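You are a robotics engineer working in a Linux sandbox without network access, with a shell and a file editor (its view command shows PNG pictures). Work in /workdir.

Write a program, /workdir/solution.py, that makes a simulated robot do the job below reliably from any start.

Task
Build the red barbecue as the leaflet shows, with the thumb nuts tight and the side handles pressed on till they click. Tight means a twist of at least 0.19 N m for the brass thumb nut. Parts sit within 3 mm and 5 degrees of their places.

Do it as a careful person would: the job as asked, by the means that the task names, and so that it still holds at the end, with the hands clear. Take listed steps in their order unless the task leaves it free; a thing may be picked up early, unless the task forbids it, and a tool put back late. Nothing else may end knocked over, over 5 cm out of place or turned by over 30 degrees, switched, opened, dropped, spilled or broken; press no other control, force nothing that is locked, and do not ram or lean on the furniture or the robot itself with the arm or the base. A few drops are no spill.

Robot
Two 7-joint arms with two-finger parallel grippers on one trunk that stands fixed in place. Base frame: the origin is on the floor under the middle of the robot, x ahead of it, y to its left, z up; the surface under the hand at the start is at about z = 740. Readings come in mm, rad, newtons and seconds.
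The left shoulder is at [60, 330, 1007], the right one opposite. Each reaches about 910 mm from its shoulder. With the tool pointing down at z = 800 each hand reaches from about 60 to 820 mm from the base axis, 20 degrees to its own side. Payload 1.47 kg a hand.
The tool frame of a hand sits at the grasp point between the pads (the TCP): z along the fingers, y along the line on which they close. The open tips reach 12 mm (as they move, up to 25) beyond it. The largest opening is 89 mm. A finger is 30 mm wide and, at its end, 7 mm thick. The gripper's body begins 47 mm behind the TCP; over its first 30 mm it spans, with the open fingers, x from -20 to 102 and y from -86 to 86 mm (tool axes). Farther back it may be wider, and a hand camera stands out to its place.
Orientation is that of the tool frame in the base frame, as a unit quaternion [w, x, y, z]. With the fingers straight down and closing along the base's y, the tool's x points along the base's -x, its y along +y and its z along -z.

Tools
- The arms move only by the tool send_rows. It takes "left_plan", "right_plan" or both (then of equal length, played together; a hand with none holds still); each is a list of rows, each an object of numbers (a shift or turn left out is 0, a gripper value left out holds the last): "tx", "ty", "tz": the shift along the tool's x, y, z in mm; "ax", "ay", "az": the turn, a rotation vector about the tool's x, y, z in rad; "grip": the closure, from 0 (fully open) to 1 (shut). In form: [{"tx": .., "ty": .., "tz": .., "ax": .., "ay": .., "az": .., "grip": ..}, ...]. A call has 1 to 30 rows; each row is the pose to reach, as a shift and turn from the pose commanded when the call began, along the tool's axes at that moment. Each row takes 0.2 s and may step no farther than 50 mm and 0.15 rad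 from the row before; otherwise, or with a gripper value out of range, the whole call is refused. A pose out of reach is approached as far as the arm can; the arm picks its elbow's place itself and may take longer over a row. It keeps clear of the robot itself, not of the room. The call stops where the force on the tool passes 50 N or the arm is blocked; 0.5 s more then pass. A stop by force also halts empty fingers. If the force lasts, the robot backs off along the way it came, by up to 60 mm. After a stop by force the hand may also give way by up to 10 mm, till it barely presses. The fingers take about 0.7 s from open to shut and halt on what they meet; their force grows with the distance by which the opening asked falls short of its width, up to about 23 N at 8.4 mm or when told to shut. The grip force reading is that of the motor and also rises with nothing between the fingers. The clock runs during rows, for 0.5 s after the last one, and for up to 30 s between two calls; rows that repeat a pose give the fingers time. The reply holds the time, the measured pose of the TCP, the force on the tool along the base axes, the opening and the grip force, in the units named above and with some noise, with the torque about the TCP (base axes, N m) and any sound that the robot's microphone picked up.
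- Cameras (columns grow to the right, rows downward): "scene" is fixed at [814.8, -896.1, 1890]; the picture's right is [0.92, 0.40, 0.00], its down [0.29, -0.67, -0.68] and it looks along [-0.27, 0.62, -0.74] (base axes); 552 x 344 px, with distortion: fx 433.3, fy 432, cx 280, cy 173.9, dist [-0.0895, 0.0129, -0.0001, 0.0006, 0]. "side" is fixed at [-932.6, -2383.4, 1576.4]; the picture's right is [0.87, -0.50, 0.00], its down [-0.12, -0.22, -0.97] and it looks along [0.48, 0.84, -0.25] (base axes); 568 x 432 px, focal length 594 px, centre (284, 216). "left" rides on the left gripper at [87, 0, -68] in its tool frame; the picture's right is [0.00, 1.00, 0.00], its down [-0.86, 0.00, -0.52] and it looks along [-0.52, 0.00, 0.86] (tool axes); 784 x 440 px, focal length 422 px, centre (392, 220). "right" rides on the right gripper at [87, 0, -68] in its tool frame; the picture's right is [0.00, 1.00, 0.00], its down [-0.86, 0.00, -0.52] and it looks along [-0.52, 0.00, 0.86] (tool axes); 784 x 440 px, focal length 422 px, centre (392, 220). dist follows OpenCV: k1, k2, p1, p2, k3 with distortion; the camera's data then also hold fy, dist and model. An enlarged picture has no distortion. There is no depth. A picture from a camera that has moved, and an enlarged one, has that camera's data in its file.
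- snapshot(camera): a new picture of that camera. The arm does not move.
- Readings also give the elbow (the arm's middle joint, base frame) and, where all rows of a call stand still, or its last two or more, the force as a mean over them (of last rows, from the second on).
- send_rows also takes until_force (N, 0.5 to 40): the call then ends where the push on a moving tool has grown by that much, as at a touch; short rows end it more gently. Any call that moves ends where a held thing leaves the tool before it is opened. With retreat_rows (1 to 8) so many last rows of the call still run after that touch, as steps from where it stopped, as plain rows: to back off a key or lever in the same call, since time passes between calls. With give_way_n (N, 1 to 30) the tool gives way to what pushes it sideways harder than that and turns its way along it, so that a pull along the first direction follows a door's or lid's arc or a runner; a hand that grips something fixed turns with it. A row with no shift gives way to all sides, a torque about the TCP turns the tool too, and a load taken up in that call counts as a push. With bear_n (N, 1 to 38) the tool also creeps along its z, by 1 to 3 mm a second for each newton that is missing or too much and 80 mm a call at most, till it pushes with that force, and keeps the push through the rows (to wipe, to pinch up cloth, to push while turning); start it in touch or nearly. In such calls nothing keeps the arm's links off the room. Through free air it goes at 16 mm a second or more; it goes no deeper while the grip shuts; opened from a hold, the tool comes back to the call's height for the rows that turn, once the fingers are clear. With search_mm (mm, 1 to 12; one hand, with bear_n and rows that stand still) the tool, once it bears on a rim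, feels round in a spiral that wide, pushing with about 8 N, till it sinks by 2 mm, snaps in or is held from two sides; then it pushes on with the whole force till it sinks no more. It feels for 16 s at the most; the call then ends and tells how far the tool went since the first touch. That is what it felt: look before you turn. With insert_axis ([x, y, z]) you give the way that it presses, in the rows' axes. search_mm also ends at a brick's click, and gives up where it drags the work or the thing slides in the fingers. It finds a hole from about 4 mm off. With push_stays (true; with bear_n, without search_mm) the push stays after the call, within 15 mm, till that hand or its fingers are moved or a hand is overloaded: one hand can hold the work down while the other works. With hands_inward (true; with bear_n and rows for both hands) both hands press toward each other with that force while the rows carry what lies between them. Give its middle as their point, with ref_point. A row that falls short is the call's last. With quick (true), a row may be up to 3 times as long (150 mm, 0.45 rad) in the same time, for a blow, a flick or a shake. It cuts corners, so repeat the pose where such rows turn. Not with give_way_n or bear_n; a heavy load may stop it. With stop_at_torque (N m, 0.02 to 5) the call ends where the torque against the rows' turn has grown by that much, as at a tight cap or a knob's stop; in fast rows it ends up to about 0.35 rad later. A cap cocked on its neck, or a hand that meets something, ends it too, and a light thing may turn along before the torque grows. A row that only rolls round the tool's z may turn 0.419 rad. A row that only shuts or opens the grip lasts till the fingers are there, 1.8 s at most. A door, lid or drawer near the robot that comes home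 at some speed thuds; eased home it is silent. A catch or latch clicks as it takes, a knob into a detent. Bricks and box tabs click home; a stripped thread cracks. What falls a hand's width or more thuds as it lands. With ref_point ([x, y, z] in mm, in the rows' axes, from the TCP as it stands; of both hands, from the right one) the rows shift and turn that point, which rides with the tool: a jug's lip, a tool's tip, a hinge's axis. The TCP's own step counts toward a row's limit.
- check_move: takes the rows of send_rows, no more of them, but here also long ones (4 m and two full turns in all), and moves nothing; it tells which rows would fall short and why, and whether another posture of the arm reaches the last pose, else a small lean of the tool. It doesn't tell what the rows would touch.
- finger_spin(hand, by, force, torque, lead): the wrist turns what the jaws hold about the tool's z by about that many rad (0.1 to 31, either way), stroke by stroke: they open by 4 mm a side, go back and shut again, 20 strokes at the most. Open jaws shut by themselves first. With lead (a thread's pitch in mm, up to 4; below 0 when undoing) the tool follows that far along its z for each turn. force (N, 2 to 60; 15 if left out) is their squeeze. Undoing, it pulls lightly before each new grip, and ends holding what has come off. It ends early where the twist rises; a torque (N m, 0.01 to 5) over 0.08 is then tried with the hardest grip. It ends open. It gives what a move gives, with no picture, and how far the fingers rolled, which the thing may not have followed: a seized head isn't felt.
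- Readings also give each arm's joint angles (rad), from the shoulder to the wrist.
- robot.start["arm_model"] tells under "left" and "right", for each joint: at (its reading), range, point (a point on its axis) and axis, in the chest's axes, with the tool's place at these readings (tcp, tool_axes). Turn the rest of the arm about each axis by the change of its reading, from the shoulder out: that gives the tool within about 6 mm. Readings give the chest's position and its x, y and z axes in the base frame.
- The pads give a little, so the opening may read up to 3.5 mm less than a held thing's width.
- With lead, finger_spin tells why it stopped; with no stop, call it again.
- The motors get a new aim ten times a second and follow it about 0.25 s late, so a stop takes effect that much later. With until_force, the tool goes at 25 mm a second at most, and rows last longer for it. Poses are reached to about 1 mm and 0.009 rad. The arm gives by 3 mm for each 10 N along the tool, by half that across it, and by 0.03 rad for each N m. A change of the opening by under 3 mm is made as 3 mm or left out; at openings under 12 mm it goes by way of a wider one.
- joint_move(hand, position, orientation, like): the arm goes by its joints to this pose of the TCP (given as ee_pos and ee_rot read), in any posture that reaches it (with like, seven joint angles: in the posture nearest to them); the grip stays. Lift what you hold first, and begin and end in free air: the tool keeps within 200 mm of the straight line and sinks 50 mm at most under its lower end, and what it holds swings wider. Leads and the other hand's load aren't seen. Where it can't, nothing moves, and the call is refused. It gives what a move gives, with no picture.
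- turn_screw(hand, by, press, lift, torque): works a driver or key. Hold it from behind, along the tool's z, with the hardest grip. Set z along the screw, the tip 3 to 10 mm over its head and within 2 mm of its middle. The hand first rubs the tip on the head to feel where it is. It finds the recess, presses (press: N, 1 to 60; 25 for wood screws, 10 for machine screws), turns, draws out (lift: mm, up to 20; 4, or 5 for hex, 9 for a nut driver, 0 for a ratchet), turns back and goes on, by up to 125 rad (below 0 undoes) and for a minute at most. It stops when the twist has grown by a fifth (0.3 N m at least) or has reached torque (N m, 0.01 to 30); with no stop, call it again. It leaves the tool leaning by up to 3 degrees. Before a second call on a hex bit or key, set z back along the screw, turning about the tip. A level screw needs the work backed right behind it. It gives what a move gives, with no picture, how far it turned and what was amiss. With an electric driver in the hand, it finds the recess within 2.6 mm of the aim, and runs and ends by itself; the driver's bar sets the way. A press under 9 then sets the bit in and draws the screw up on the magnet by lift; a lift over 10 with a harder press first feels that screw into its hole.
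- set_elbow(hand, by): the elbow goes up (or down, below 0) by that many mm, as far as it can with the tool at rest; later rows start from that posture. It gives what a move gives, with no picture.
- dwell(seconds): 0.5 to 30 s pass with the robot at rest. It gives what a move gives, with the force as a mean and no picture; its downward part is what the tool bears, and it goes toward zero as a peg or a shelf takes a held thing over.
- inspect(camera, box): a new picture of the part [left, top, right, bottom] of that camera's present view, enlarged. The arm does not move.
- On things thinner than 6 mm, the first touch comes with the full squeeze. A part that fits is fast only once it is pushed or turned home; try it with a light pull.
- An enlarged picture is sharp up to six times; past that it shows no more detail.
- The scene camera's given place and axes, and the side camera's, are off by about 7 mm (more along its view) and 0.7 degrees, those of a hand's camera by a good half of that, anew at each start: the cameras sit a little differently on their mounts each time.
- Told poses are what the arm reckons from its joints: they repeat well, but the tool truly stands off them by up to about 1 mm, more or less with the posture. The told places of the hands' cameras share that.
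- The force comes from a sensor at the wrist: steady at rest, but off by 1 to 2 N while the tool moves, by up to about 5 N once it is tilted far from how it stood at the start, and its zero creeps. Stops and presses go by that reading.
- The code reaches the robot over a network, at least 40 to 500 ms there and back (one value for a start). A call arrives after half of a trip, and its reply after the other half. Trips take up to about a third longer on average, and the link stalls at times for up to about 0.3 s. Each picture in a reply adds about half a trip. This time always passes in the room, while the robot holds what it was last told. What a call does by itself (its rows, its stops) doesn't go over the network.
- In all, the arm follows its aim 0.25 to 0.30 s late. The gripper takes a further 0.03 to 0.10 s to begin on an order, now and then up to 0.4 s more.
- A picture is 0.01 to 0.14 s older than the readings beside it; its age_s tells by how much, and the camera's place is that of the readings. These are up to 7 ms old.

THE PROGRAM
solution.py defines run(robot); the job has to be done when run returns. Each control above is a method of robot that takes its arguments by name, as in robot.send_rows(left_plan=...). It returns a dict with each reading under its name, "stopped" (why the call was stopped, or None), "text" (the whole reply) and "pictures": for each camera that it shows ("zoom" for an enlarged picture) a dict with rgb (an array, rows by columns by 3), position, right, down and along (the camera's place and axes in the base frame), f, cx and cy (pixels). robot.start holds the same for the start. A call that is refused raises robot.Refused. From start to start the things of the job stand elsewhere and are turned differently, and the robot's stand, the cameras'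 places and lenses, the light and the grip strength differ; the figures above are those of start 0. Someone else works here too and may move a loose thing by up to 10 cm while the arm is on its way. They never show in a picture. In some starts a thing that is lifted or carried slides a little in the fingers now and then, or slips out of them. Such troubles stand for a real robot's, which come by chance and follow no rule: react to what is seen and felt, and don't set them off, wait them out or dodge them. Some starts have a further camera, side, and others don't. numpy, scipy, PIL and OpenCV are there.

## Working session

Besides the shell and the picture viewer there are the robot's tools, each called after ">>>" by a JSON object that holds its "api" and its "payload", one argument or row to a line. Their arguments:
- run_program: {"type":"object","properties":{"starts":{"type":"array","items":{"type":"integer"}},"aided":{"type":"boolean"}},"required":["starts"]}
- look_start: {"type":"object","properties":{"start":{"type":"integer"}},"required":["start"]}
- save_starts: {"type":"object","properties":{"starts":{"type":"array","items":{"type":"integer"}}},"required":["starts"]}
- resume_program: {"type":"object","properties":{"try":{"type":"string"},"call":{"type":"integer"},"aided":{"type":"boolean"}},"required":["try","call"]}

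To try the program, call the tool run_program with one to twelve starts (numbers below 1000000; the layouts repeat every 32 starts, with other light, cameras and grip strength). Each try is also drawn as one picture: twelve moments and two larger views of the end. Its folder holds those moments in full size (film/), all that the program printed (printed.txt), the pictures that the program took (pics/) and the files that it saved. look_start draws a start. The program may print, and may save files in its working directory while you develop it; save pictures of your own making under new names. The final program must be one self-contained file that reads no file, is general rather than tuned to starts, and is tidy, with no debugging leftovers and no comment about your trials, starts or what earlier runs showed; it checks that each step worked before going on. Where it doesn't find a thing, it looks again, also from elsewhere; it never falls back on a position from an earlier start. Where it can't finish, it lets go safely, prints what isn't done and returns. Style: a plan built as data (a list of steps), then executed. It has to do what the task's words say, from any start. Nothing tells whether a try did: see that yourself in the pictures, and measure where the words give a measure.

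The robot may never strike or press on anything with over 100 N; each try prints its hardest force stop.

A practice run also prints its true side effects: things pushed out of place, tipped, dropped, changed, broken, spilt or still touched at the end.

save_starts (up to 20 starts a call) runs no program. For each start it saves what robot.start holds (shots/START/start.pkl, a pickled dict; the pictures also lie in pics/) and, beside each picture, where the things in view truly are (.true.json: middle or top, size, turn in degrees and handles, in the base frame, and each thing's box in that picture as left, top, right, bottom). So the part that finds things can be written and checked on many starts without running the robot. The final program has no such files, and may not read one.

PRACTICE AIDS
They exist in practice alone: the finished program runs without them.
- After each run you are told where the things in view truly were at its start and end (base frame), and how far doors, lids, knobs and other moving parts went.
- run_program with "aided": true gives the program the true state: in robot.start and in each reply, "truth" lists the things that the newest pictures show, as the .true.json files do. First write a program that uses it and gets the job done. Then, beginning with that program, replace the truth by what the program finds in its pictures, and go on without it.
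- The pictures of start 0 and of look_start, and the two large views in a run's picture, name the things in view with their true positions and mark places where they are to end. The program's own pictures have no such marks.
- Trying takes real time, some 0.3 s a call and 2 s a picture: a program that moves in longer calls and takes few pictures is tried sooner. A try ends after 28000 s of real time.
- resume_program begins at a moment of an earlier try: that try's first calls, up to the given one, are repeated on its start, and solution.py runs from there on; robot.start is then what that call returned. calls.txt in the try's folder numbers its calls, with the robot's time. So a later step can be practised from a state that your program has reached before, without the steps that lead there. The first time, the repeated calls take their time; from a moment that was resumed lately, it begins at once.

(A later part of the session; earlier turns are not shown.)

```bash
cd /workdir && ls && wc -l src/*.py dev/*.py
```

```text
__pycache__
build.sh
dev
pics
runs
shots
solution.py
src
start0
tmp
  228 src/10_geometry.py
  108 src/15_models.py
  231 src/20_vision.py
  102 src/25_finding.py
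   88 src/30_kinematics.py
   94 src/40_arms.py
  191 src/50_bench.py
   76 dev/ba.py
   59 dev/fbmodel.py
   31 dev/hooks.py
   21 dev/lib.py
   27 dev/mock.py
   79 dev/offl.py
   19 dev/ortho0.py
   34 dev/shape.py
   17 dev/sheet.py
   13 dev/tri.py
   22 dev/x_jm.py
   38 dev/x_measure.py
   47 dev/xlib.py
   17 dev/ylib.py
 1542 total
```

```bash
cd /workdir && cat src/0*.py src/10_geometry.py src/15_models.py
```

```text
"""Builds the red table barbecue in the order of its leaflet.

Units are mm, rad and N.  A pose is a 4 x 4 matrix.  The hand cameras are calibrated on the
firebox, parts are found by fitting solid models to the edges in the pictures, and each part is
measured in the hand over its place, set down by feel and measured again.
"""
import functools
import itertools
from dataclasses import dataclass, field

import cv2
import numpy as np
from scipy import ndimage
from scipy.optimize import least_squares
from scipy.spatial.distance import cdist
from scipy.spatial.transform import Rotation

TABLE_Z = 740.0
HANDS = ("left", "right")
OTHER = {"left": "right", "right": "left"}
SIDE = {"left": 1.0, "right": -1.0}
UP = np.array([0.0, 0.0, 1.0])


# ---------------------------------------------------------------------------------------------
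# Poses
# ---------------------------------------------------------------------------------------------

def pose(position=(0, 0, 0), turn=(0, 0, 0)):
    """The pose with this position and rotation vector."""
    matrix = np.eye(4)
    matrix[:3, :3] = cv2.Rodrigues(np.array(turn, float))[0]
    matrix[:3, 3] = position
    return matrix


def flat(x, y, z=0.0, yaw=0.0):
    """An upright pose."""
    return pose((x, y, z), (0, 0, yaw))


def inverse(matrix):
    result = np.eye(4)
    result[:3, :3] = matrix[:3, :3].T
    result[:3, 3] = -matrix[:3, :3].T @ matrix[:3, 3]
    return result


def carry(matrix, points):
    """Points of a frame, expressed in the frame that its pose is given in."""
    return np.asarray(points, float) @ matrix[:3, :3].T + matrix[:3, 3]


def raised(matrix, height):
    return pose((0, 0, height)) @ matrix


def turn_of(matrix):
    return Rotation.from_matrix(matrix[:3, :3]).as_rotvec()


def yaw_of(matrix):
    return np.arctan2(matrix[1, 0], matrix[0, 0])


def tilt_of(matrix):
    return np.arccos(np.clip(matrix[2, 2], -1, 1))


def apart(a, b):
    """Distance and angle between two poses."""
    step = inverse(a) @ b
    return np.linalg.norm(step[:3, 3]), np.linalg.norm(turn_of(step))


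def wrap(angle, period=2 * np.pi):
    return (angle + period / 2) % period - period / 2


def unit(vectors):
    return vectors / np.maximum(np.linalg.norm(vectors, axis=-1, keepdims=True), 1e-9)


# ---------------------------------------------------------------------------------------------
# Solid models
# ---------------------------------------------------------------------------------------------

def ring(radius, z, x=0.0, y=0.0, corners=24):
    angles = (np.arange(corners) + 0.5) * 2 * np.pi / corners
    radius /= np.cos(np.pi / corners / 1.4)
    return np.c_[x + radius * np.cos(angles), y + radius * np.sin(angles), np.full(corners, z)]


def rod(radius, low, high, x=0.0, y=0.0, top_radius=None):
    """An upright cylinder or cone.  Every solid is convex and given by its two end faces."""
    return np.array([ring(radius, low, x, y), ring(top_radius or radius, high, x, y)])


def prism(axis, outline, low, high):
    """A solid along an axis (0, 1, 2), its outline given in the two other coordinates."""
    return np.array([np.insert(np.array(outline, float), axis, end, axis=1) for end in (low, high)])


def block(x0, x1, y0, y1, z0, z1):
    return prism(2, [(x0, y0), (x1, y0), (x1, y1), (x0, y1)], z0, z1)


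def lying_rod(axis, radius, low, high, across, z):
    return prism(axis, ring(radius, 0, across, z)[:, :2], low, high)


def guide(axis, low, high, inner, outer, z0, z1, bevel, drop):
    """A wall whose upper edge is bevelled on the inner side."""
    top = inner + np.sign(outer - inner) * bevel
    return prism(axis, [(inner, z0), (outer, z0), (outer, z1), (top, z1), (inner, z1 - drop)], low, high)


def patch(x0, x1, y0, y1, z):
    return block(x0, x1, y0, y1, z, z)[0]


def mirrored(shapes, axis):
    flip = np.ones(3)
    flip[axis] = -1
    return list(shapes) + [shape * flip for shape in shapes]


def repeated(shapes, axis, offsets):
    return [shape + offset * np.eye(3)[axis] for offset in offsets for shape in shapes]


class Model:
    """Convex solids, and outlines drawn on their upper faces, with points along all edges."""

    def __init__(self, solids, marks=(), spacing=1.5):
        planes, edges, self.first_plane = [], [], []
        for a, b in solids:
            middle = (a.mean(0) + b.mean(0)) / 2
            a_next, b_next = np.roll(a, -1, 0), np.roll(b, -1, 0)
            normals = unit(np.vstack([np.cross(b_next - a, a_next - b), np.cross(a, a_next).sum(0),
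                                      np.cross(b, b_next).sum(0)]))
            anchors = np.vstack([(a + a_next + b + b_next) / 4, a[0], b[0]])
            normals *= np.sign(((anchors - middle) * normals).sum(1))[:, None]
            self.first_plane.append(sum(map(len, planes)))
            planes.append(np.c_[normals, (normals * anchors).sum(1)])
            sides = normals[:-2]
            edges += [np.c_[a, b, sides, np.roll(sides, 1, 0)],
                      np.c_[a, a_next, sides, np.tile(normals[-2], (len(a), 1))],
                      np.c_[b, b_next, sides, np.tile(normals[-1], (len(a), 1))]]
        for mark in marks:
            edges.append(np.c_[mark, np.roll(mark, -1, 0), np.tile([0, 0, 1, 0, 0, 0], (len(mark), 1))])
        self.solids, self.planes = solids, np.vstack(planes)
        self.corners = np.vstack([solid.reshape(-1, 3) for solid in solids])
        self.bounds = np.array([(s.min((0, 1)), s.max((0, 1))) for s in solids])
        self.low, self.high = self.corners.min(0), self.corners.max(0)
        edges = np.vstack(edges)
        counts = (np.linalg.norm(edges[:, 3:6] - edges[:, :3], axis=1) / spacing + 0.937).astype(int)
        share = np.concatenate([(np.arange(n) + 0.5) / max(n, 1) for n in counts])[:, None]
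        edges = np.repeat(edges, counts, axis=0)
        self.points = edges[:, :3] * (1 - share) + edges[:, 3:6] * share
        self.tangents = unit(edges[:, 3:6] - edges[:, :3])
        self.normals = edges[:, 6:].reshape(-1, 2, 3)
        self.sharp = (self.normals[:, 0] * self.normals[:, 1]).sum(1) < 0.9
        probes = np.vstack([self.corners, self.points])
        self.probes = probes[np.unique((probes / 3).round(), axis=0, return_index=True)[1]]

    def outline(self, eye):
        """Which edge points are creases or silhouettes as seen from this point."""
        facing = np.einsum("nij,nj->ni", self.normals, eye - self.points) > 0
        return np.where(self.sharp, facing.any(1), facing[:, 0] != facing[:, 1])

    def hides(self, points, eye, margin=-0.05):
        """Which points lie behind or in a solid, grown by the margin, as seen from this point."""
        hidden = np.zeros(len(points), bool)
        rays = eye - points
        rays[np.abs(rays) < 1e-6] = 1e-6
        a, b = (self.low - abs(margin) - points) / rays, (self.high + abs(margin) - points) / rays
        if not (np.minimum(a, b).max(1).clip(0) <= np.maximum(a, b).min(1)).any():
            return hidden
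        ends = self.first_plane[1:] + [len(self.planes)]
        for (low, high), first, end in zip(self.bounds, self.first_plane, ends):
            a, b = (low - abs(margin) - points) / rays, (high + abs(margin) - points) / rays
            near = np.flatnonzero(np.minimum(a, b).max(1).clip(0) <= np.maximum(a, b).min(1))
            if len(near):
                planes = self.planes[first:end]
                slope = rays[near] @ planes[:, :3].T
                slope[np.abs(slope) < 1e-9] = 1e-9
                reach = (planes[:, 3] + margin - points[near] @ planes[:, :3].T) / slope
                enter = np.where(slope < 0, reach, 0).max(1).clip(0)
                hidden[near] |= enter < np.where(slope > 0, reach, 1).min(1)
        return hidden

    def distance(self, points):
        """About how far each point is from the nearest solid; below 0 inside."""
        depth = points @ self.planes[:, :3].T - self.planes[:, 3]
        return np.maximum.reduceat(depth, self.first_plane, axis=1).min(1)


@dataclass(eq=False)
class Thing:
    """A model at a pose."""
    model: Model
    pose: np.ndarray

    def at(self, new_pose):
        return Thing(self.model, new_pose)

    def middle(self):
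        return carry(self.pose, (self.model.low + self.model.high) / 2)

    def probes(self):
        return carry(self.pose, self.model.probes)

    def distance(self, points, enough):
        """How near these points come, if nearer than enough."""
        points = carry(inverse(self.pose), points)
        points = points[((points > self.model.low - enough) & (points < self.model.high + enough)).all(1)]
        return min(self.model.distance(points).min(), enough) if len(points) else enough


def clearance(thing, others, enough):
    """The smallest gap between the thing and the others, if smaller than enough."""
    probes = thing.probes()
    for other in others:
        sizes = np.linalg.norm(thing.model.high - thing.model.low) + np.linalg.norm(other.model.high - other.model.low)
        if np.linalg.norm(thing.middle() - other.middle()) < sizes / 2 + enough:
            enough = min(other.distance(probes, enough), thing.distance(other.probes(), enough))
    return enough


# ---------------------------------------------------------------------------------------------
# The barbecue, the things around it and the gripper
# ---------------------------------------------------------------------------------------------

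BAYS = (118.0, 0.0, -118.0)
STUD_X, STUD_TOP, BURNER_SEAT, TAB = 82.8, 67.0, 56.0, 2.0
NUT_HEIGHT = 12.0


def firebox_model():
    """x runs from the knobs to the back; the origin is on the table under the middle of the body."""
    bevel = (3.0, 4.5)
    end = [block(127, 130.5, -177, 177, 46, 102), block(117.9, 130.5, -175.2, 175.2, 102, 104.8),
           *repeated([guide(1, -20, 20, 126.2, 130.2, 104.8, 113.2, *bevel)], 1, BAYS),
           *repeated([prism(0, [(-1.9, 104.8), (1.9, 104.8), (1.9, 108), (0.6, 112), (-0.6, 112), (-1.9, 108)],
                            117.9, 130.5)], 1, (-59, 59)),
           *mirrored([guide(0, 100, 130.5, 175.2, 180.2, 104.8, 113.2, *bevel)], 1),
           *repeated(mirrored([block(102, 127, 18.1, 34.1, 77.5, 81), guide(0, 102, 127, 28, 34.1, 81, 90.2, *bevel),
                               guide(1, 18.1, 28, 114, 127, 81, 90.2, *bevel)], 1), 1, BAYS)]
    bay = [block(STUD_X - 12.7, STUD_X + 12.7, -12.7, 12.7, 46, BURNER_SEAT), *peg(3, BURNER_SEAT, STUD_TOP, STUD_X, 0),
           block(-91.8, -82, -10.1, 10.1, 46, BURNER_SEAT), lying_rod(0, 3.8, -127, -112, 0, 65.5),
           *mirrored([guide(0, -91.8, -82, 10.1, 17, 46, 72.2, *bevel)], 1)]
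    side = [block(-130.5, 130.5, 177, 180.2, 46, 104.8), block(6.3, 17.7, 19.3, 98.7, 46, 59.5),
            *repeated(peg(2.8, 59.5, 68.7, 12, 0), 1, (29, 89)), block(-49.5, 49.5, 180.2, 221.6, 76, 79),
            *repeated(peg(4, 79, 90.2, 0, 209), 0, (-35, 35)), rod(11.1, 71.4, 105, 112, 192)]
    body = [block(-130.5, 130.5, -180.2, 180.2, 42, 46), block(-158.6, -130.5, -178.8, 178.8, 38, 98)]
    marks = mirrored([ring(7.8, 105, 112, 192)], 1) + [ring(radius, 71.3, -102, -212) for radius in (23.4, 27.8)]
    return Model(body + mirrored(end, 0) + repeated(bay, 1, BAYS) + mirrored(side, 1), marks, 2.0)


def peg(radius, low, high, x, y):
    return [rod(radius, low, high - 1.2, x, y), rod(radius, high - 1.2, high, x, y, radius - 1.2)]


def fingertip(opening):
    """How far the fingertips reach beyond the grasp point."""
    return 24.9 - 0.00256 * (opening - 18) ** 2


@functools.cache
def gripper_model(opening, whole):
    """The fingers and their body in the tool frame; if whole, also the camera and the wrist."""
    tip, half = fingertip(opening), opening / 2
    elbow_y, elbow_z = np.interp(opening, (0, 27, 53, 89), (49, 61, 71, 82)), -42 - 0.29 * opening
    finger = [block(-15, 15, half, half + 6.5, tip - 42, tip), block(-15, 15, half, half + 12.5, tip - 44, tip - 11),
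              prism(0, [(half, tip - 40), (half + 15, tip - 40), (elbow_y + 5, elbow_z + 4), (elbow_y + 5, elbow_z - 12),
                        (half, elbow_z - 12)], -19, 19)]
    solids = mirrored(finger, 1) + [block(-35, 35, -49, 49, -150, -45)]
    if whole:
        solids += [block(-58, -35, -35, 35, -116, -80), block(35, 106, -45, 45, -110, -58), rod(52, -300, -150)]
    return Model(solids, spacing=6.0)


FIREBOX = firebox_model()
KNOBS = Model([*repeated([lying_rod(0, 17, -180, -158.6, 0, 68)], 1, BAYS), lying_rod(1, 7, 178.8, 208, -144, 66),
               rod(28, 66, 71.3, -102, -212), *mirrored(mirrored([rod(12, 0, 42, 105, 155)], 0), 1)], spacing=6.0)
TABLE = Model([block(-375, 375, -600, 600, -30, 0)], spacing=30.0)
WALL_AND_SHELF = Model([block(378, 480, -700, 700, 0, 900), block(-800, 380, 620, 700, 0, 900)], spacing=40.0)
LEAFLET = Model([prism(1, [(0, 1), (166, 300), (168, 299), (2, 0)], -210, 210), block(2, 194, -210, 210, 0, 1)],
                spacing=4.0)
BOARD = Model([block(-125, 125, -48, 48, 0, 18)], spacing=3.0)
PEDESTAL = Model([rod(72, 0, 330)], spacing=15.0)


@dataclass(eq=False)
class Kind:
    """A kind of part.  Its origin is on its underside, its x along its length."""
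    name: str
    count: int
    model: Model
    tone: str
    turns: int          # in how many directions it looks the same; 0 if it is round
    width: float        # between the fingers
    sides: tuple        # the heights between which the fingers may hold it
    holds: tuple        # where along its length they may, the best place first
    lead: float         # how far it goes down from the first touch to its seat
    seen_at: float = 0  # the height at which it shows best from above, if not its middle


def burner_model():
    neck = np.array([prism(0, [(-14, 0), (14, 0), (14, TAB), (-14, TAB)], -15, 0)[0],
                     prism(0, [(-9, 3), (9, 3), (6.3, 15.8), (-6.3, 15.8)], -33, 0)[0]])
    return Model([block(-15, 15, -14, 14, 0, TAB), neck, lying_rod(0, 9, -157.5, -33, 0, 9.5),
                  lying_rod(0, 9.5, -187, -157.5, 0, 9.5)], [ring(3.7, TAB), patch(-182, -164, -3, 3, 19.3)], 1.0)


BURNER = Kind("burner", 3, burner_model(), "steel", 1, 18.0, (2, 18), (-70, -95, -55), 17.0)
NUT = Kind("thumb nut", 3, Model([rod(12, 0, NUT_HEIGHT)], [ring(3, NUT_HEIGHT)], 1.0),
           "brass", 0, 24.0, (2, NUT_HEIGHT), (0,), 0.0)
CHANNEL = Kind("flame channel", 2, Model([block(-45, 45, -6.5, 6.5, 0, 14)], repeated([ring(3.2, 14)], 0, (-30, 30)), 1.0),
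               "steel", 2, 13.0, (3, 14), (0, -15, 15), 10.0)
TENT = Kind("heat tent", 3, Model([prism(0, [(-27, 0), (27, 0), (27, 7), (0, 20), (-27, 7)], -113, 113)], spacing=2.0),
            "black", 2, 54.0, (1.5, 7), (0, -15, 15), 10.0)
GRATE = Kind("grate", 3, Model(mirrored([block(118.5, 125, -56, 56, 0, 13)], 0) + repeated(
    [block(-118.5, 118.5, -3, 3, 0, 13)], 1, np.arange(-2, 3) * 26.5), spacing=2.0), "black", 2, 59.0, (2, 13), (0,), 9.0)
HANDLE = Kind("side handle", 2, Model([block(-55, 55, -11, 11, 0, 22)], spacing=1.5),
              "black", 2, 22.0, (6, 22), (0, -20, 20), 12.0)
CUP = Kind("grease cup", 1, Model([rod(22, 0, 20), rod(25.5, 20, 23), rod(22, 23, 42)], [ring(21, 42)], 1.0),
           "steel", 0, 44.0, (25, 42), (0,), 21.0)
POST = Kind("rack post", 2, Model([rod(6, 0, 108), rod(3.6, 108, 121), rod(3.6, 121, 124, top_radius=1.5)], spacing=1.0),
            "steel", 0, 12.0, (68, 108), (0,), 31.0, 116.0)
RACK = Kind("warming rack", 1, Model(
    mirrored([rod(9.4, 0, 16, 192), block(179, 183.4, -28, 28, 0, 16)], 0)
    + [lying_rod(0, 2, -179, 179, 13 * index, 14) for index in range(-2, 3)], mirrored([ring(4.2, 16, 192)], 0)),
    "steel", 2, 56.0, (5, 16), (0,), 17.0, 13.0)
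KINDS = (GRATE, TENT, RACK, BURNER, HANDLE, CUP, CHANNEL, POST, NUT)cat: 'src/0*.py': No such file or directory
```

```bash
cd /workdir && cat src/20_vision.py src/25_finding.py
```

```text
# ---------------------------------------------------------------------------------------------
# Fitting models to pictures
# ---------------------------------------------------------------------------------------------

class Sight:
    """What a hand camera sees from a pose in the base frame."""

    def __init__(self, camera, opening):
        self.camera, self.opening, self.mount = camera, opening, np.eye(4)
        self.size, self.focal, self.centre = np.array([784, 440]), 422.0, np.array([391.5, 219.5])

    def tool(self):
        return self.camera @ inverse(CAMERA_IN_TOOL @ self.mount)

    def gripper(self):
        return Thing(gripper_model(round(self.opening), False), self.tool())

    def pixels(self, points):
        local = carry(inverse(self.camera), points)
        return local[..., :2] / np.maximum(local[..., 2:], 1.0) * self.focal + self.centre

    def scale(self, points):
        """Pixels to the mm at the distance of these points."""
        return self.focal / max(np.median(carry(inverse(self.camera), points)[..., 2]), 30.0)

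    def shows(self, points, blockers):
        pixels = self.pixels(points)
        shown = ((pixels > 2) & (pixels < self.size - 3)).all(1)
        for blocker, margin in [(self.gripper(), 1.5)] + [(blocker, -0.3) for blocker in blockers]:
            back = inverse(blocker.pose)
            shown[shown] = ~blocker.model.hides(carry(back, points[shown]), carry(back, self.camera[:3, 3]), margin)
        return shown

    def motion(self, points, tangents, frame):
        """Each edge point's pixel, its edge's normal, and how it moves along that with the frame."""
        pixels, local = self.pixels(points), carry(inverse(self.camera), points)
        across = unit(self.pixels(points + 0.1 * tangents) - pixels)[:, ::-1] * (-1, 1)
        push = np.c_[across, -(across * local[:, :2]).sum(1) / local[:, 2]] * self.focal / local[:, 2:]
        push = push @ (frame[:3, :3].T @ self.camera[:3, :3]).T
        return pixels, across, np.c_[push, np.cross(carry(inverse(frame), points), push)]


class View(Sight):
    """A picture of a hand camera."""

    def __init__(self, picture, hand, opening, mount):
        axes = np.array([picture[name] for name in ("right", "down", "along")]).T
        self.told = pose(picture["position"], Rotation.from_matrix(axes).as_rotvec())
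        super().__init__(self.told @ mount, opening)
        self.rgb, self.hand, self.mount, self.images = picture["rgb"], hand, mount, {}
        self.size = np.array(self.rgb.shape[1::-1])
        self.focal, self.centre = picture["f"], np.array([picture["cx"], picture["cy"]]) - 0.5

    def colours(self, blur):
        """The logarithm of the colours, blurred by about so many pixels."""
        blur = 0.6 * 2 ** max(0, round(np.log2(blur / 0.6)))
        if blur not in self.images:
            self.images[blur] = np.log(cv2.GaussianBlur(self.rgb.astype(np.float32), (0, 0), blur) + 20)
        return self.images[blur]

    def grain(self):
        """The step between neighbouring pixels that is no more than noise."""
        image = self.colours(0.6)[::4]
        return 0.012 + 1.5 * np.median(np.linalg.norm(image[:, 1:] - image[:, :-1], axis=2))

    def directions(self, blur):
        """The direction of the edges at each pixel, as a vector of twice its angle."""
        image = self.colours(blur / 2)
        right, down = (cv2.Sobel(image, -1, *order, scale=max(blur, 1.2) / 8) for order in ((1, 0), (0, 1)))
        across, along, both = (right * right).sum(2), (down * down).sum(2), (right * down).sum(2)
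        field = np.dstack([along - across, -2 * both]) / (across + along + (1.5 * self.grain()) ** 2)[..., None]
        return cv2.GaussianBlur(field.astype(np.float32), (0, 0), blur / 2)


def sample(image, pixels, border=cv2.BORDER_REPLICATE):
    pixels = pixels.clip(-9, 9999).astype(np.float32)
    return cv2.remap(image, pixels[..., 0], pixels[..., 1], cv2.INTER_LINEAR, borderMode=border)


def visible_edges(thing, view, blockers, most=900):
    """Points and tangents, in the base frame, of the thing's edges that the view shows."""
    model = thing.model
    eye = carry(inverse(thing.pose), view.camera[:3, 3])
    chosen = np.flatnonzero(model.outline(eye))
    chosen = chosen[view.shows(carry(thing.pose, model.points[chosen]), blockers)]
    chosen = chosen[::len(chosen) // (2 * most) + 1]
    chosen = chosen[~model.hides(model.points[chosen], eye)]
    return carry(thing.pose, model.points[chosen]), model.tangents[chosen] @ thing.pose[:3, :3].T


class Edges:
    """What a picture shows across a model's edges, and how these would move with the model."""

    def __init__(self, view, points, tangents, reach, frame):
        scale = view.scale(points)
        self.reach, self.blur = max(reach * scale, 0.9), max(0.25 * scale, 0.5)
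        pixels, self.across, self.jacobian = view.motion(points, tangents, frame)
        along = self.across[:, ::-1] * (1, -1)
        step = max(0.5, self.reach / 8)
        offsets = np.arange(-2 * self.reach - 3 * step, 2 * self.reach + 3.1 * step, step)
        image = view.colours(max(step, 0.12 * scale))
        profile = sum(sample(image, (pixels + along * slide * max(1.5, 0.4 * scale))[:, None]
                             + self.across[:, None] * offsets[:, None]) for slide in (-1, 0, 1)) / 3
        rise = np.linalg.norm(profile[:, 2:] - profile[:, :-2], axis=2)
        before, middle, after = rise[:, :-2], rise[:, 1:-1], rise[:, 2:]
        peak = (middle > before) & (middle >= after)
        self.offsets = offsets[2:-2] + step * peak * 0.5 * (after - before) / (np.abs(2 * middle - before - after) + 1e-6)
        faint = view.grain() + 0.25 * middle.max(1, keepdims=True)
        self.strength = peak * middle ** 3 / (middle ** 3 + faint ** 3)

    def pull(self, shift):
        """Where each point is drawn to, and how surely, once the model has shifted so."""
        weights = self.strength * np.exp(-0.5 * ((self.offsets - (self.jacobian @ shift)[:, None]) / self.reach) ** 2)
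        total = weights.sum(1)
        return (weights * self.offsets).sum(1) / (total + 1e-9), total / (total + 0.3) / (8 * self.blur ** 2)

    def match(self, shift):
        misses = (self.offsets - (self.jacobian @ shift)[:, None]) / (1.8 * self.blur)
        return (self.strength * np.exp(-0.5 * misses ** 2)).max(1)


@dataclass
class Fit:
    pose: np.ndarray
    match: float = 0.0
    information: np.ndarray = None


def fit(thing, views, blockers, spread, reaches, frame=None):
    """Moves the thing until its edges lie on those of the pictures.

    spread tells how far it is likely to shift and turn along the axes of the frame, reaches how
    many mm from its edges the pictures are searched in each round.
    """
    frame = thing.pose if frame is None else frame
    prior = np.diag(np.maximum(spread, 1e-6) ** -2.0)
    local, total, result = inverse(frame) @ thing.pose, np.zeros(6), Fit(thing.pose)
    for reach in reaches:
        seen = [(view, *visible_edges(thing.at(result.pose), view, blockers)) for view in views]
        edges = [Edges(view, points, tangents, reach, frame @ pose(total[:3]))
                 for view, points, tangents in seen if len(points) > 5]
        if not edges:
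            return Fit(thing.pose)
        shift = np.zeros(6)
        for _ in range(6):
            information, drawn = np.zeros((6, 6)), -prior @ total
            for edge in edges:
                target, weight = edge.pull(shift)
                information += edge.jacobian.T @ (edge.jacobian * weight[:, None])
                drawn += edge.jacobian.T @ (weight * target)
            shift = np.linalg.solve(information + prior, drawn)
        total += shift
        result = Fit(frame @ pose(total[:3], total[3:]) @ local,
                     np.concatenate([edge.match(shift) for edge in edges]).mean(), information)
    return result


def grid(*axes):
    """All shifts and turns on a grid, given (half range, step) or 0 for each of the six axes."""
    ticks = [np.arange(-round(axis[0] / axis[1]), round(axis[0] / axis[1]) + 1) * axis[1] if axis else [0.0]
             for axis in axes]
    return np.stack(np.meshgrid(*ticks, indexing="ij"), axis=-1)


def scan(thing, views, blockers, shifts, step, frame=None, count=3):
    """The poses on a grid of shifts, step mm apart, where the thing's edges agree best with the pictures."""
    frame = thing.pose if frame is None else frame
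    moves = shifts.reshape(-1, 6)
    turns = frame[:3, :3] @ Rotation.from_rotvec(moves[:, 3:]).as_matrix()
    places = carry(frame, moves[:, :3])
    scores = np.zeros(len(moves))
    for view in views:
        points, tangents = visible_edges(thing, view, blockers)
        if len(points) > 5:
            field = view.directions(max(step * view.scale(points) * 0.7, 1.2))
            ends = carry(inverse(frame), np.stack([points, points + 0.5 * tangents])[:, ::len(points) // 250 + 1])
            for first in range(0, len(moves), 2000):
                part = slice(first, first + 2000)
                pixels = view.pixels(ends[:, None] @ turns[part].transpose(0, 2, 1) + places[part, None])
                right, down = unit(pixels[1] - pixels[0]).transpose(2, 0, 1)
                found = sample(field, pixels[0], cv2.BORDER_CONSTANT)
                agreement = found[..., 0] * (right ** 2 - down ** 2) + found[..., 1] * 2 * right * down
                scores[part] += agreement.mean(1) * len(points)
    scores = scores.reshape(shifts.shape[:-1])
    peaks = np.flatnonzero(scores == ndimage.maximum_filter(scores, 3))
    best = peaks[np.argsort(-scores.flat[peaks])[:count]]
    return [frame @ pose(moves[index, :3], moves[index, 3:]) @ inverse(frame) @ thing.pose for index in best]


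def best_fit(thing, poses, views, blockers, spread, reaches):
    return max((fit(thing.at(start), views, blockers, spread, reaches) for start in poses), key=lambda f: f.match)


ARM_ERROR = np.array([0.4, 0.4, 0.4, 0.001, 0.001, 0.001])
MOUNT_ERROR = np.array([4.0, 4.0, 6.0, 0.008, 0.008, 0.008])


def twist_of(matrix):
    return np.r_[matrix[:3, 3], turn_of(matrix)]


def calibrate(firebox, views, blockers, mounts, reaches):
    """Finds the firebox's pose and the hand cameras' mounts that agree best with all the views."""
    spread = MOUNT_ERROR if reaches[0] > 1.5 else 3 * ARM_ERROR
    sightings = []
    for view in views:
        seen = fit(firebox, [view], blockers, spread, reaches, view.camera)
        if seen.match > 0.3:
            doubt = np.linalg.inv(seen.information + 1e-6 * np.eye(6)) + np.diag(ARM_ERROR ** 2)
            sightings.append((view, inverse(view.camera) @ seen.pose, np.linalg.cholesky(np.linalg.inv(doubt)).T))

    def unpack(values):
        return (firebox.pose @ pose(values[:3], values[3:6]),
                {hand: pose(part[:3], part[3:]) for hand, part in zip(HANDS, values[6:].reshape(2, 6))})

    def misfit(values):
        place, tried = unpack(values)
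        standing = [(place[2, 3] - TABLE_Z) / 0.2, place[2, 0] / 3e-4, place[2, 1] / 3e-4]
        return np.concatenate([standing, values[6:] / np.tile(MOUNT_ERROR, 2)] + [
            root @ twist_of(inverse(view.told @ tried[view.hand]) @ place @ inverse(seen))
            for view, seen, root in sightings])

    start = np.r_[np.zeros(6), twist_of(mounts["left"]), twist_of(mounts["right"])]
    solution = least_squares(misfit, start, loss="soft_l1", f_scale=2.0, x_scale=np.tile(MOUNT_ERROR, 3))
    firebox.pose, found = unpack(solution.x)
    mounts.update(found)
    for view in views:
        view.mount, view.camera = mounts[view.hand], view.told @ mounts[view.hand]
    return len(sightings)


# ---------------------------------------------------------------------------------------------
# Finding things by their colours
# ---------------------------------------------------------------------------------------------

def silhouette(view, things, grow=0):
    """The pixels that these things cover."""
    mask = np.zeros(view.size[::-1], np.uint8)
    for thing in things:
        key = (id(thing.model), (inverse(view.camera) @ thing.pose).round(3).tobytes())
        if key not in view.images:
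            solids = [carry(thing.pose, solid.reshape(-1, 3)) for solid in thing.model.solids]
            view.images[key] = [cv2.convexHull(view.pixels(corners).clip(-3e4, 3e4).round().astype(np.int32))
                                for corners in solids if carry(inverse(view.camera), corners)[:, 2].max() > 5]
        for outline in view.images[key]:
            cv2.fillConvexPoly(mask, outline, 1)
    return cv2.dilate(mask, np.ones((2 * grow + 1,) * 2, np.uint8)) > 0


def tones(view, table, covers):
    """How far each pixel is grey, dark and brass, compared with the wood of the table."""
    if "tones" not in view.images:
        red, green, blue = np.log(cv2.GaussianBlur(view.rgb.astype(np.float32), (0, 0), 1.0) + 6).transpose(2, 0, 1)
        cool, yellow, light = blue - red, green - (red + blue) / 2, (red + green + blue) / 3
        bare = silhouette(view, [table]) & ~silhouette(view, [view.gripper(), *covers], 4)
        if bare.sum() < 2000:
            bare[:] = True
        counts, steps = np.histogram(cool[bare], np.arange(-1.2, 0.5, 0.02))
        counts = ndimage.gaussian_filter1d(counts.astype(float), 1.5)
        warmest = np.flatnonzero((counts == ndimage.maximum_filter1d(counts, 7)) & (counts > 0.4 * counts.max()))[0]
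        wood = bare & (np.abs(cool - steps[warmest] - 0.01) < 0.05)
        cool, yellow, light = (channel - np.median(channel[wood]) for channel in (cool, yellow, light))
        brass = (np.minimum(yellow - 0.06, -0.5 * cool - 0.08) / 0.05).clip(0, 1)
        view.images["tones"] = np.dstack([((cool - 0.06) / 0.08).clip(0, 1), ((-light - 0.45) / 0.3).clip(0, 1), brass])
    return view.images["tones"]


class Chart:
    """The views merged into a map of one level: 1 where it has the tone, -1 where wood, 0 where unknown."""

    def __init__(self, views, table, covers, tone, height, centre, half, cell=2.0):
        self.cell, self.corner = cell, np.asarray(centre[:2]) - half
        xs, ys = (self.corner[axis] + np.arange(0, 2 * half[axis], cell) for axis in (0, 1))
        self.points = np.dstack(np.broadcast_arrays(xs[:, None], ys, height))
        total, self.seen = np.zeros(self.points.shape[:2]), np.zeros(self.points.shape[:2])
        for view in views:
            grey, dark, brass = tones(view, table, covers).transpose(2, 0, 1)
            wood = (1 - grey) * (1 - brass)
            evidence = {"steel": grey * (1 - 0.7 * dark) - wood, "black": grey * dark - wood, "brass": 2 * brass - 1,
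                        "wood": wood - grey}[tone]
            free = ~silhouette(view, [view.gripper(), *covers], 2)
            found = sample(np.dstack([evidence * free, free]).astype(np.float32), view.pixels(self.points),
                           cv2.BORDER_CONSTANT)
            rays = view.camera[:3, 3] - self.points
            weight = (rays[..., 2] ** 2 / (rays * rays).sum(2)) ** 3
            total += found[..., 0] * weight
            self.seen += found[..., 1] * weight
        self.evidence = (total / (self.seen + 0.01)).astype(np.float32)

    def best_places(self, model, yaws, band, count):
        """The scores and level poses where the model has the tone and the band around it doesn't."""
        middle = (model.low + model.high) / 2
        radius = int((np.linalg.norm((model.high - middle)[:2]) + band + 4) / self.cell) + 1
        scores = []
        for yaw in yaws:
            inside = np.zeros((2 * radius + 1,) * 2, np.uint8)
            for solid in model.solids:
                corners = carry(flat(0, 0, 0, yaw), solid.reshape(-1, 3) - middle)[:, 1::-1] / self.cell + radius
                cv2.fillConvexPoly(inside, cv2.convexHull((corners * 16).astype(np.int32)), 1, shift=4)
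            gap = cv2.distanceTransform(1 - inside, cv2.DIST_L2, 3) * self.cell
            within, around = (cv2.filter2D(self.evidence, -1, np.float32(zone / zone.sum()), borderType=cv2.BORDER_CONSTANT)
                              for zone in (inside, (gap > 3) & (gap <= 3 + band)))
            scores.append(np.minimum(within - around, 4 * within + 0.5) / 2)
        scores = np.array(scores)
        peaks = np.flatnonzero((scores == ndimage.maximum_filter(scores, (5, 7, 7), mode="wrap")) & (scores > 0.3))
        places = []
        for peak in peaks[np.argsort(-scores.flat[peaks])[:count]]:
            turn, *cell = np.unravel_index(peak, scores.shape)
            place = flat(*(self.corner + np.array(cell) * self.cell), TABLE_Z, yaws[turn]) @ flat(*-middle[:2])
            places.append((scores.flat[peak], place))
        return places


ON_TABLE = np.array([5.0, 5.0, 0.5, 0.004, 0.004, 0.08])


def find_lying(kind, count, views, table, covers, centre, half):
    """The poses of up to so many parts of this kind that rest on the table, the surest first."""
    model = kind.model
    chart = Chart(views, table, covers, kind.tone, TABLE_Z + (kind.seen_at or 0.6 * model.high[2]), centre, half)
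    length = model.high[0] - model.low[0]
    yaws = np.arange(0, 2 * np.pi / kind.turns, np.pi / max(24, length // 6)) if kind.turns else [0.0]
    spread = ON_TABLE * (1, 1, 1, 1, 1, kind.turns > 0)
    fits = [(score, fit(Thing(model, place), views, covers, spread, (4, 2, 1)))
            for score, place in chart.best_places(model, yaws, 6, 3 * count + 1)]
    found = []
    for score, result in sorted(fits, key=lambda pair: -pair[0] * pair[1].match ** 2):
        thing = Thing(model, result.pose)
        if result.match > 0.35 and score * result.match > 0.2 and clearance(thing, found, 1.0) >= 1.0:
            found.append(thing)
    return [thing.pose for thing in found[:count]]
```

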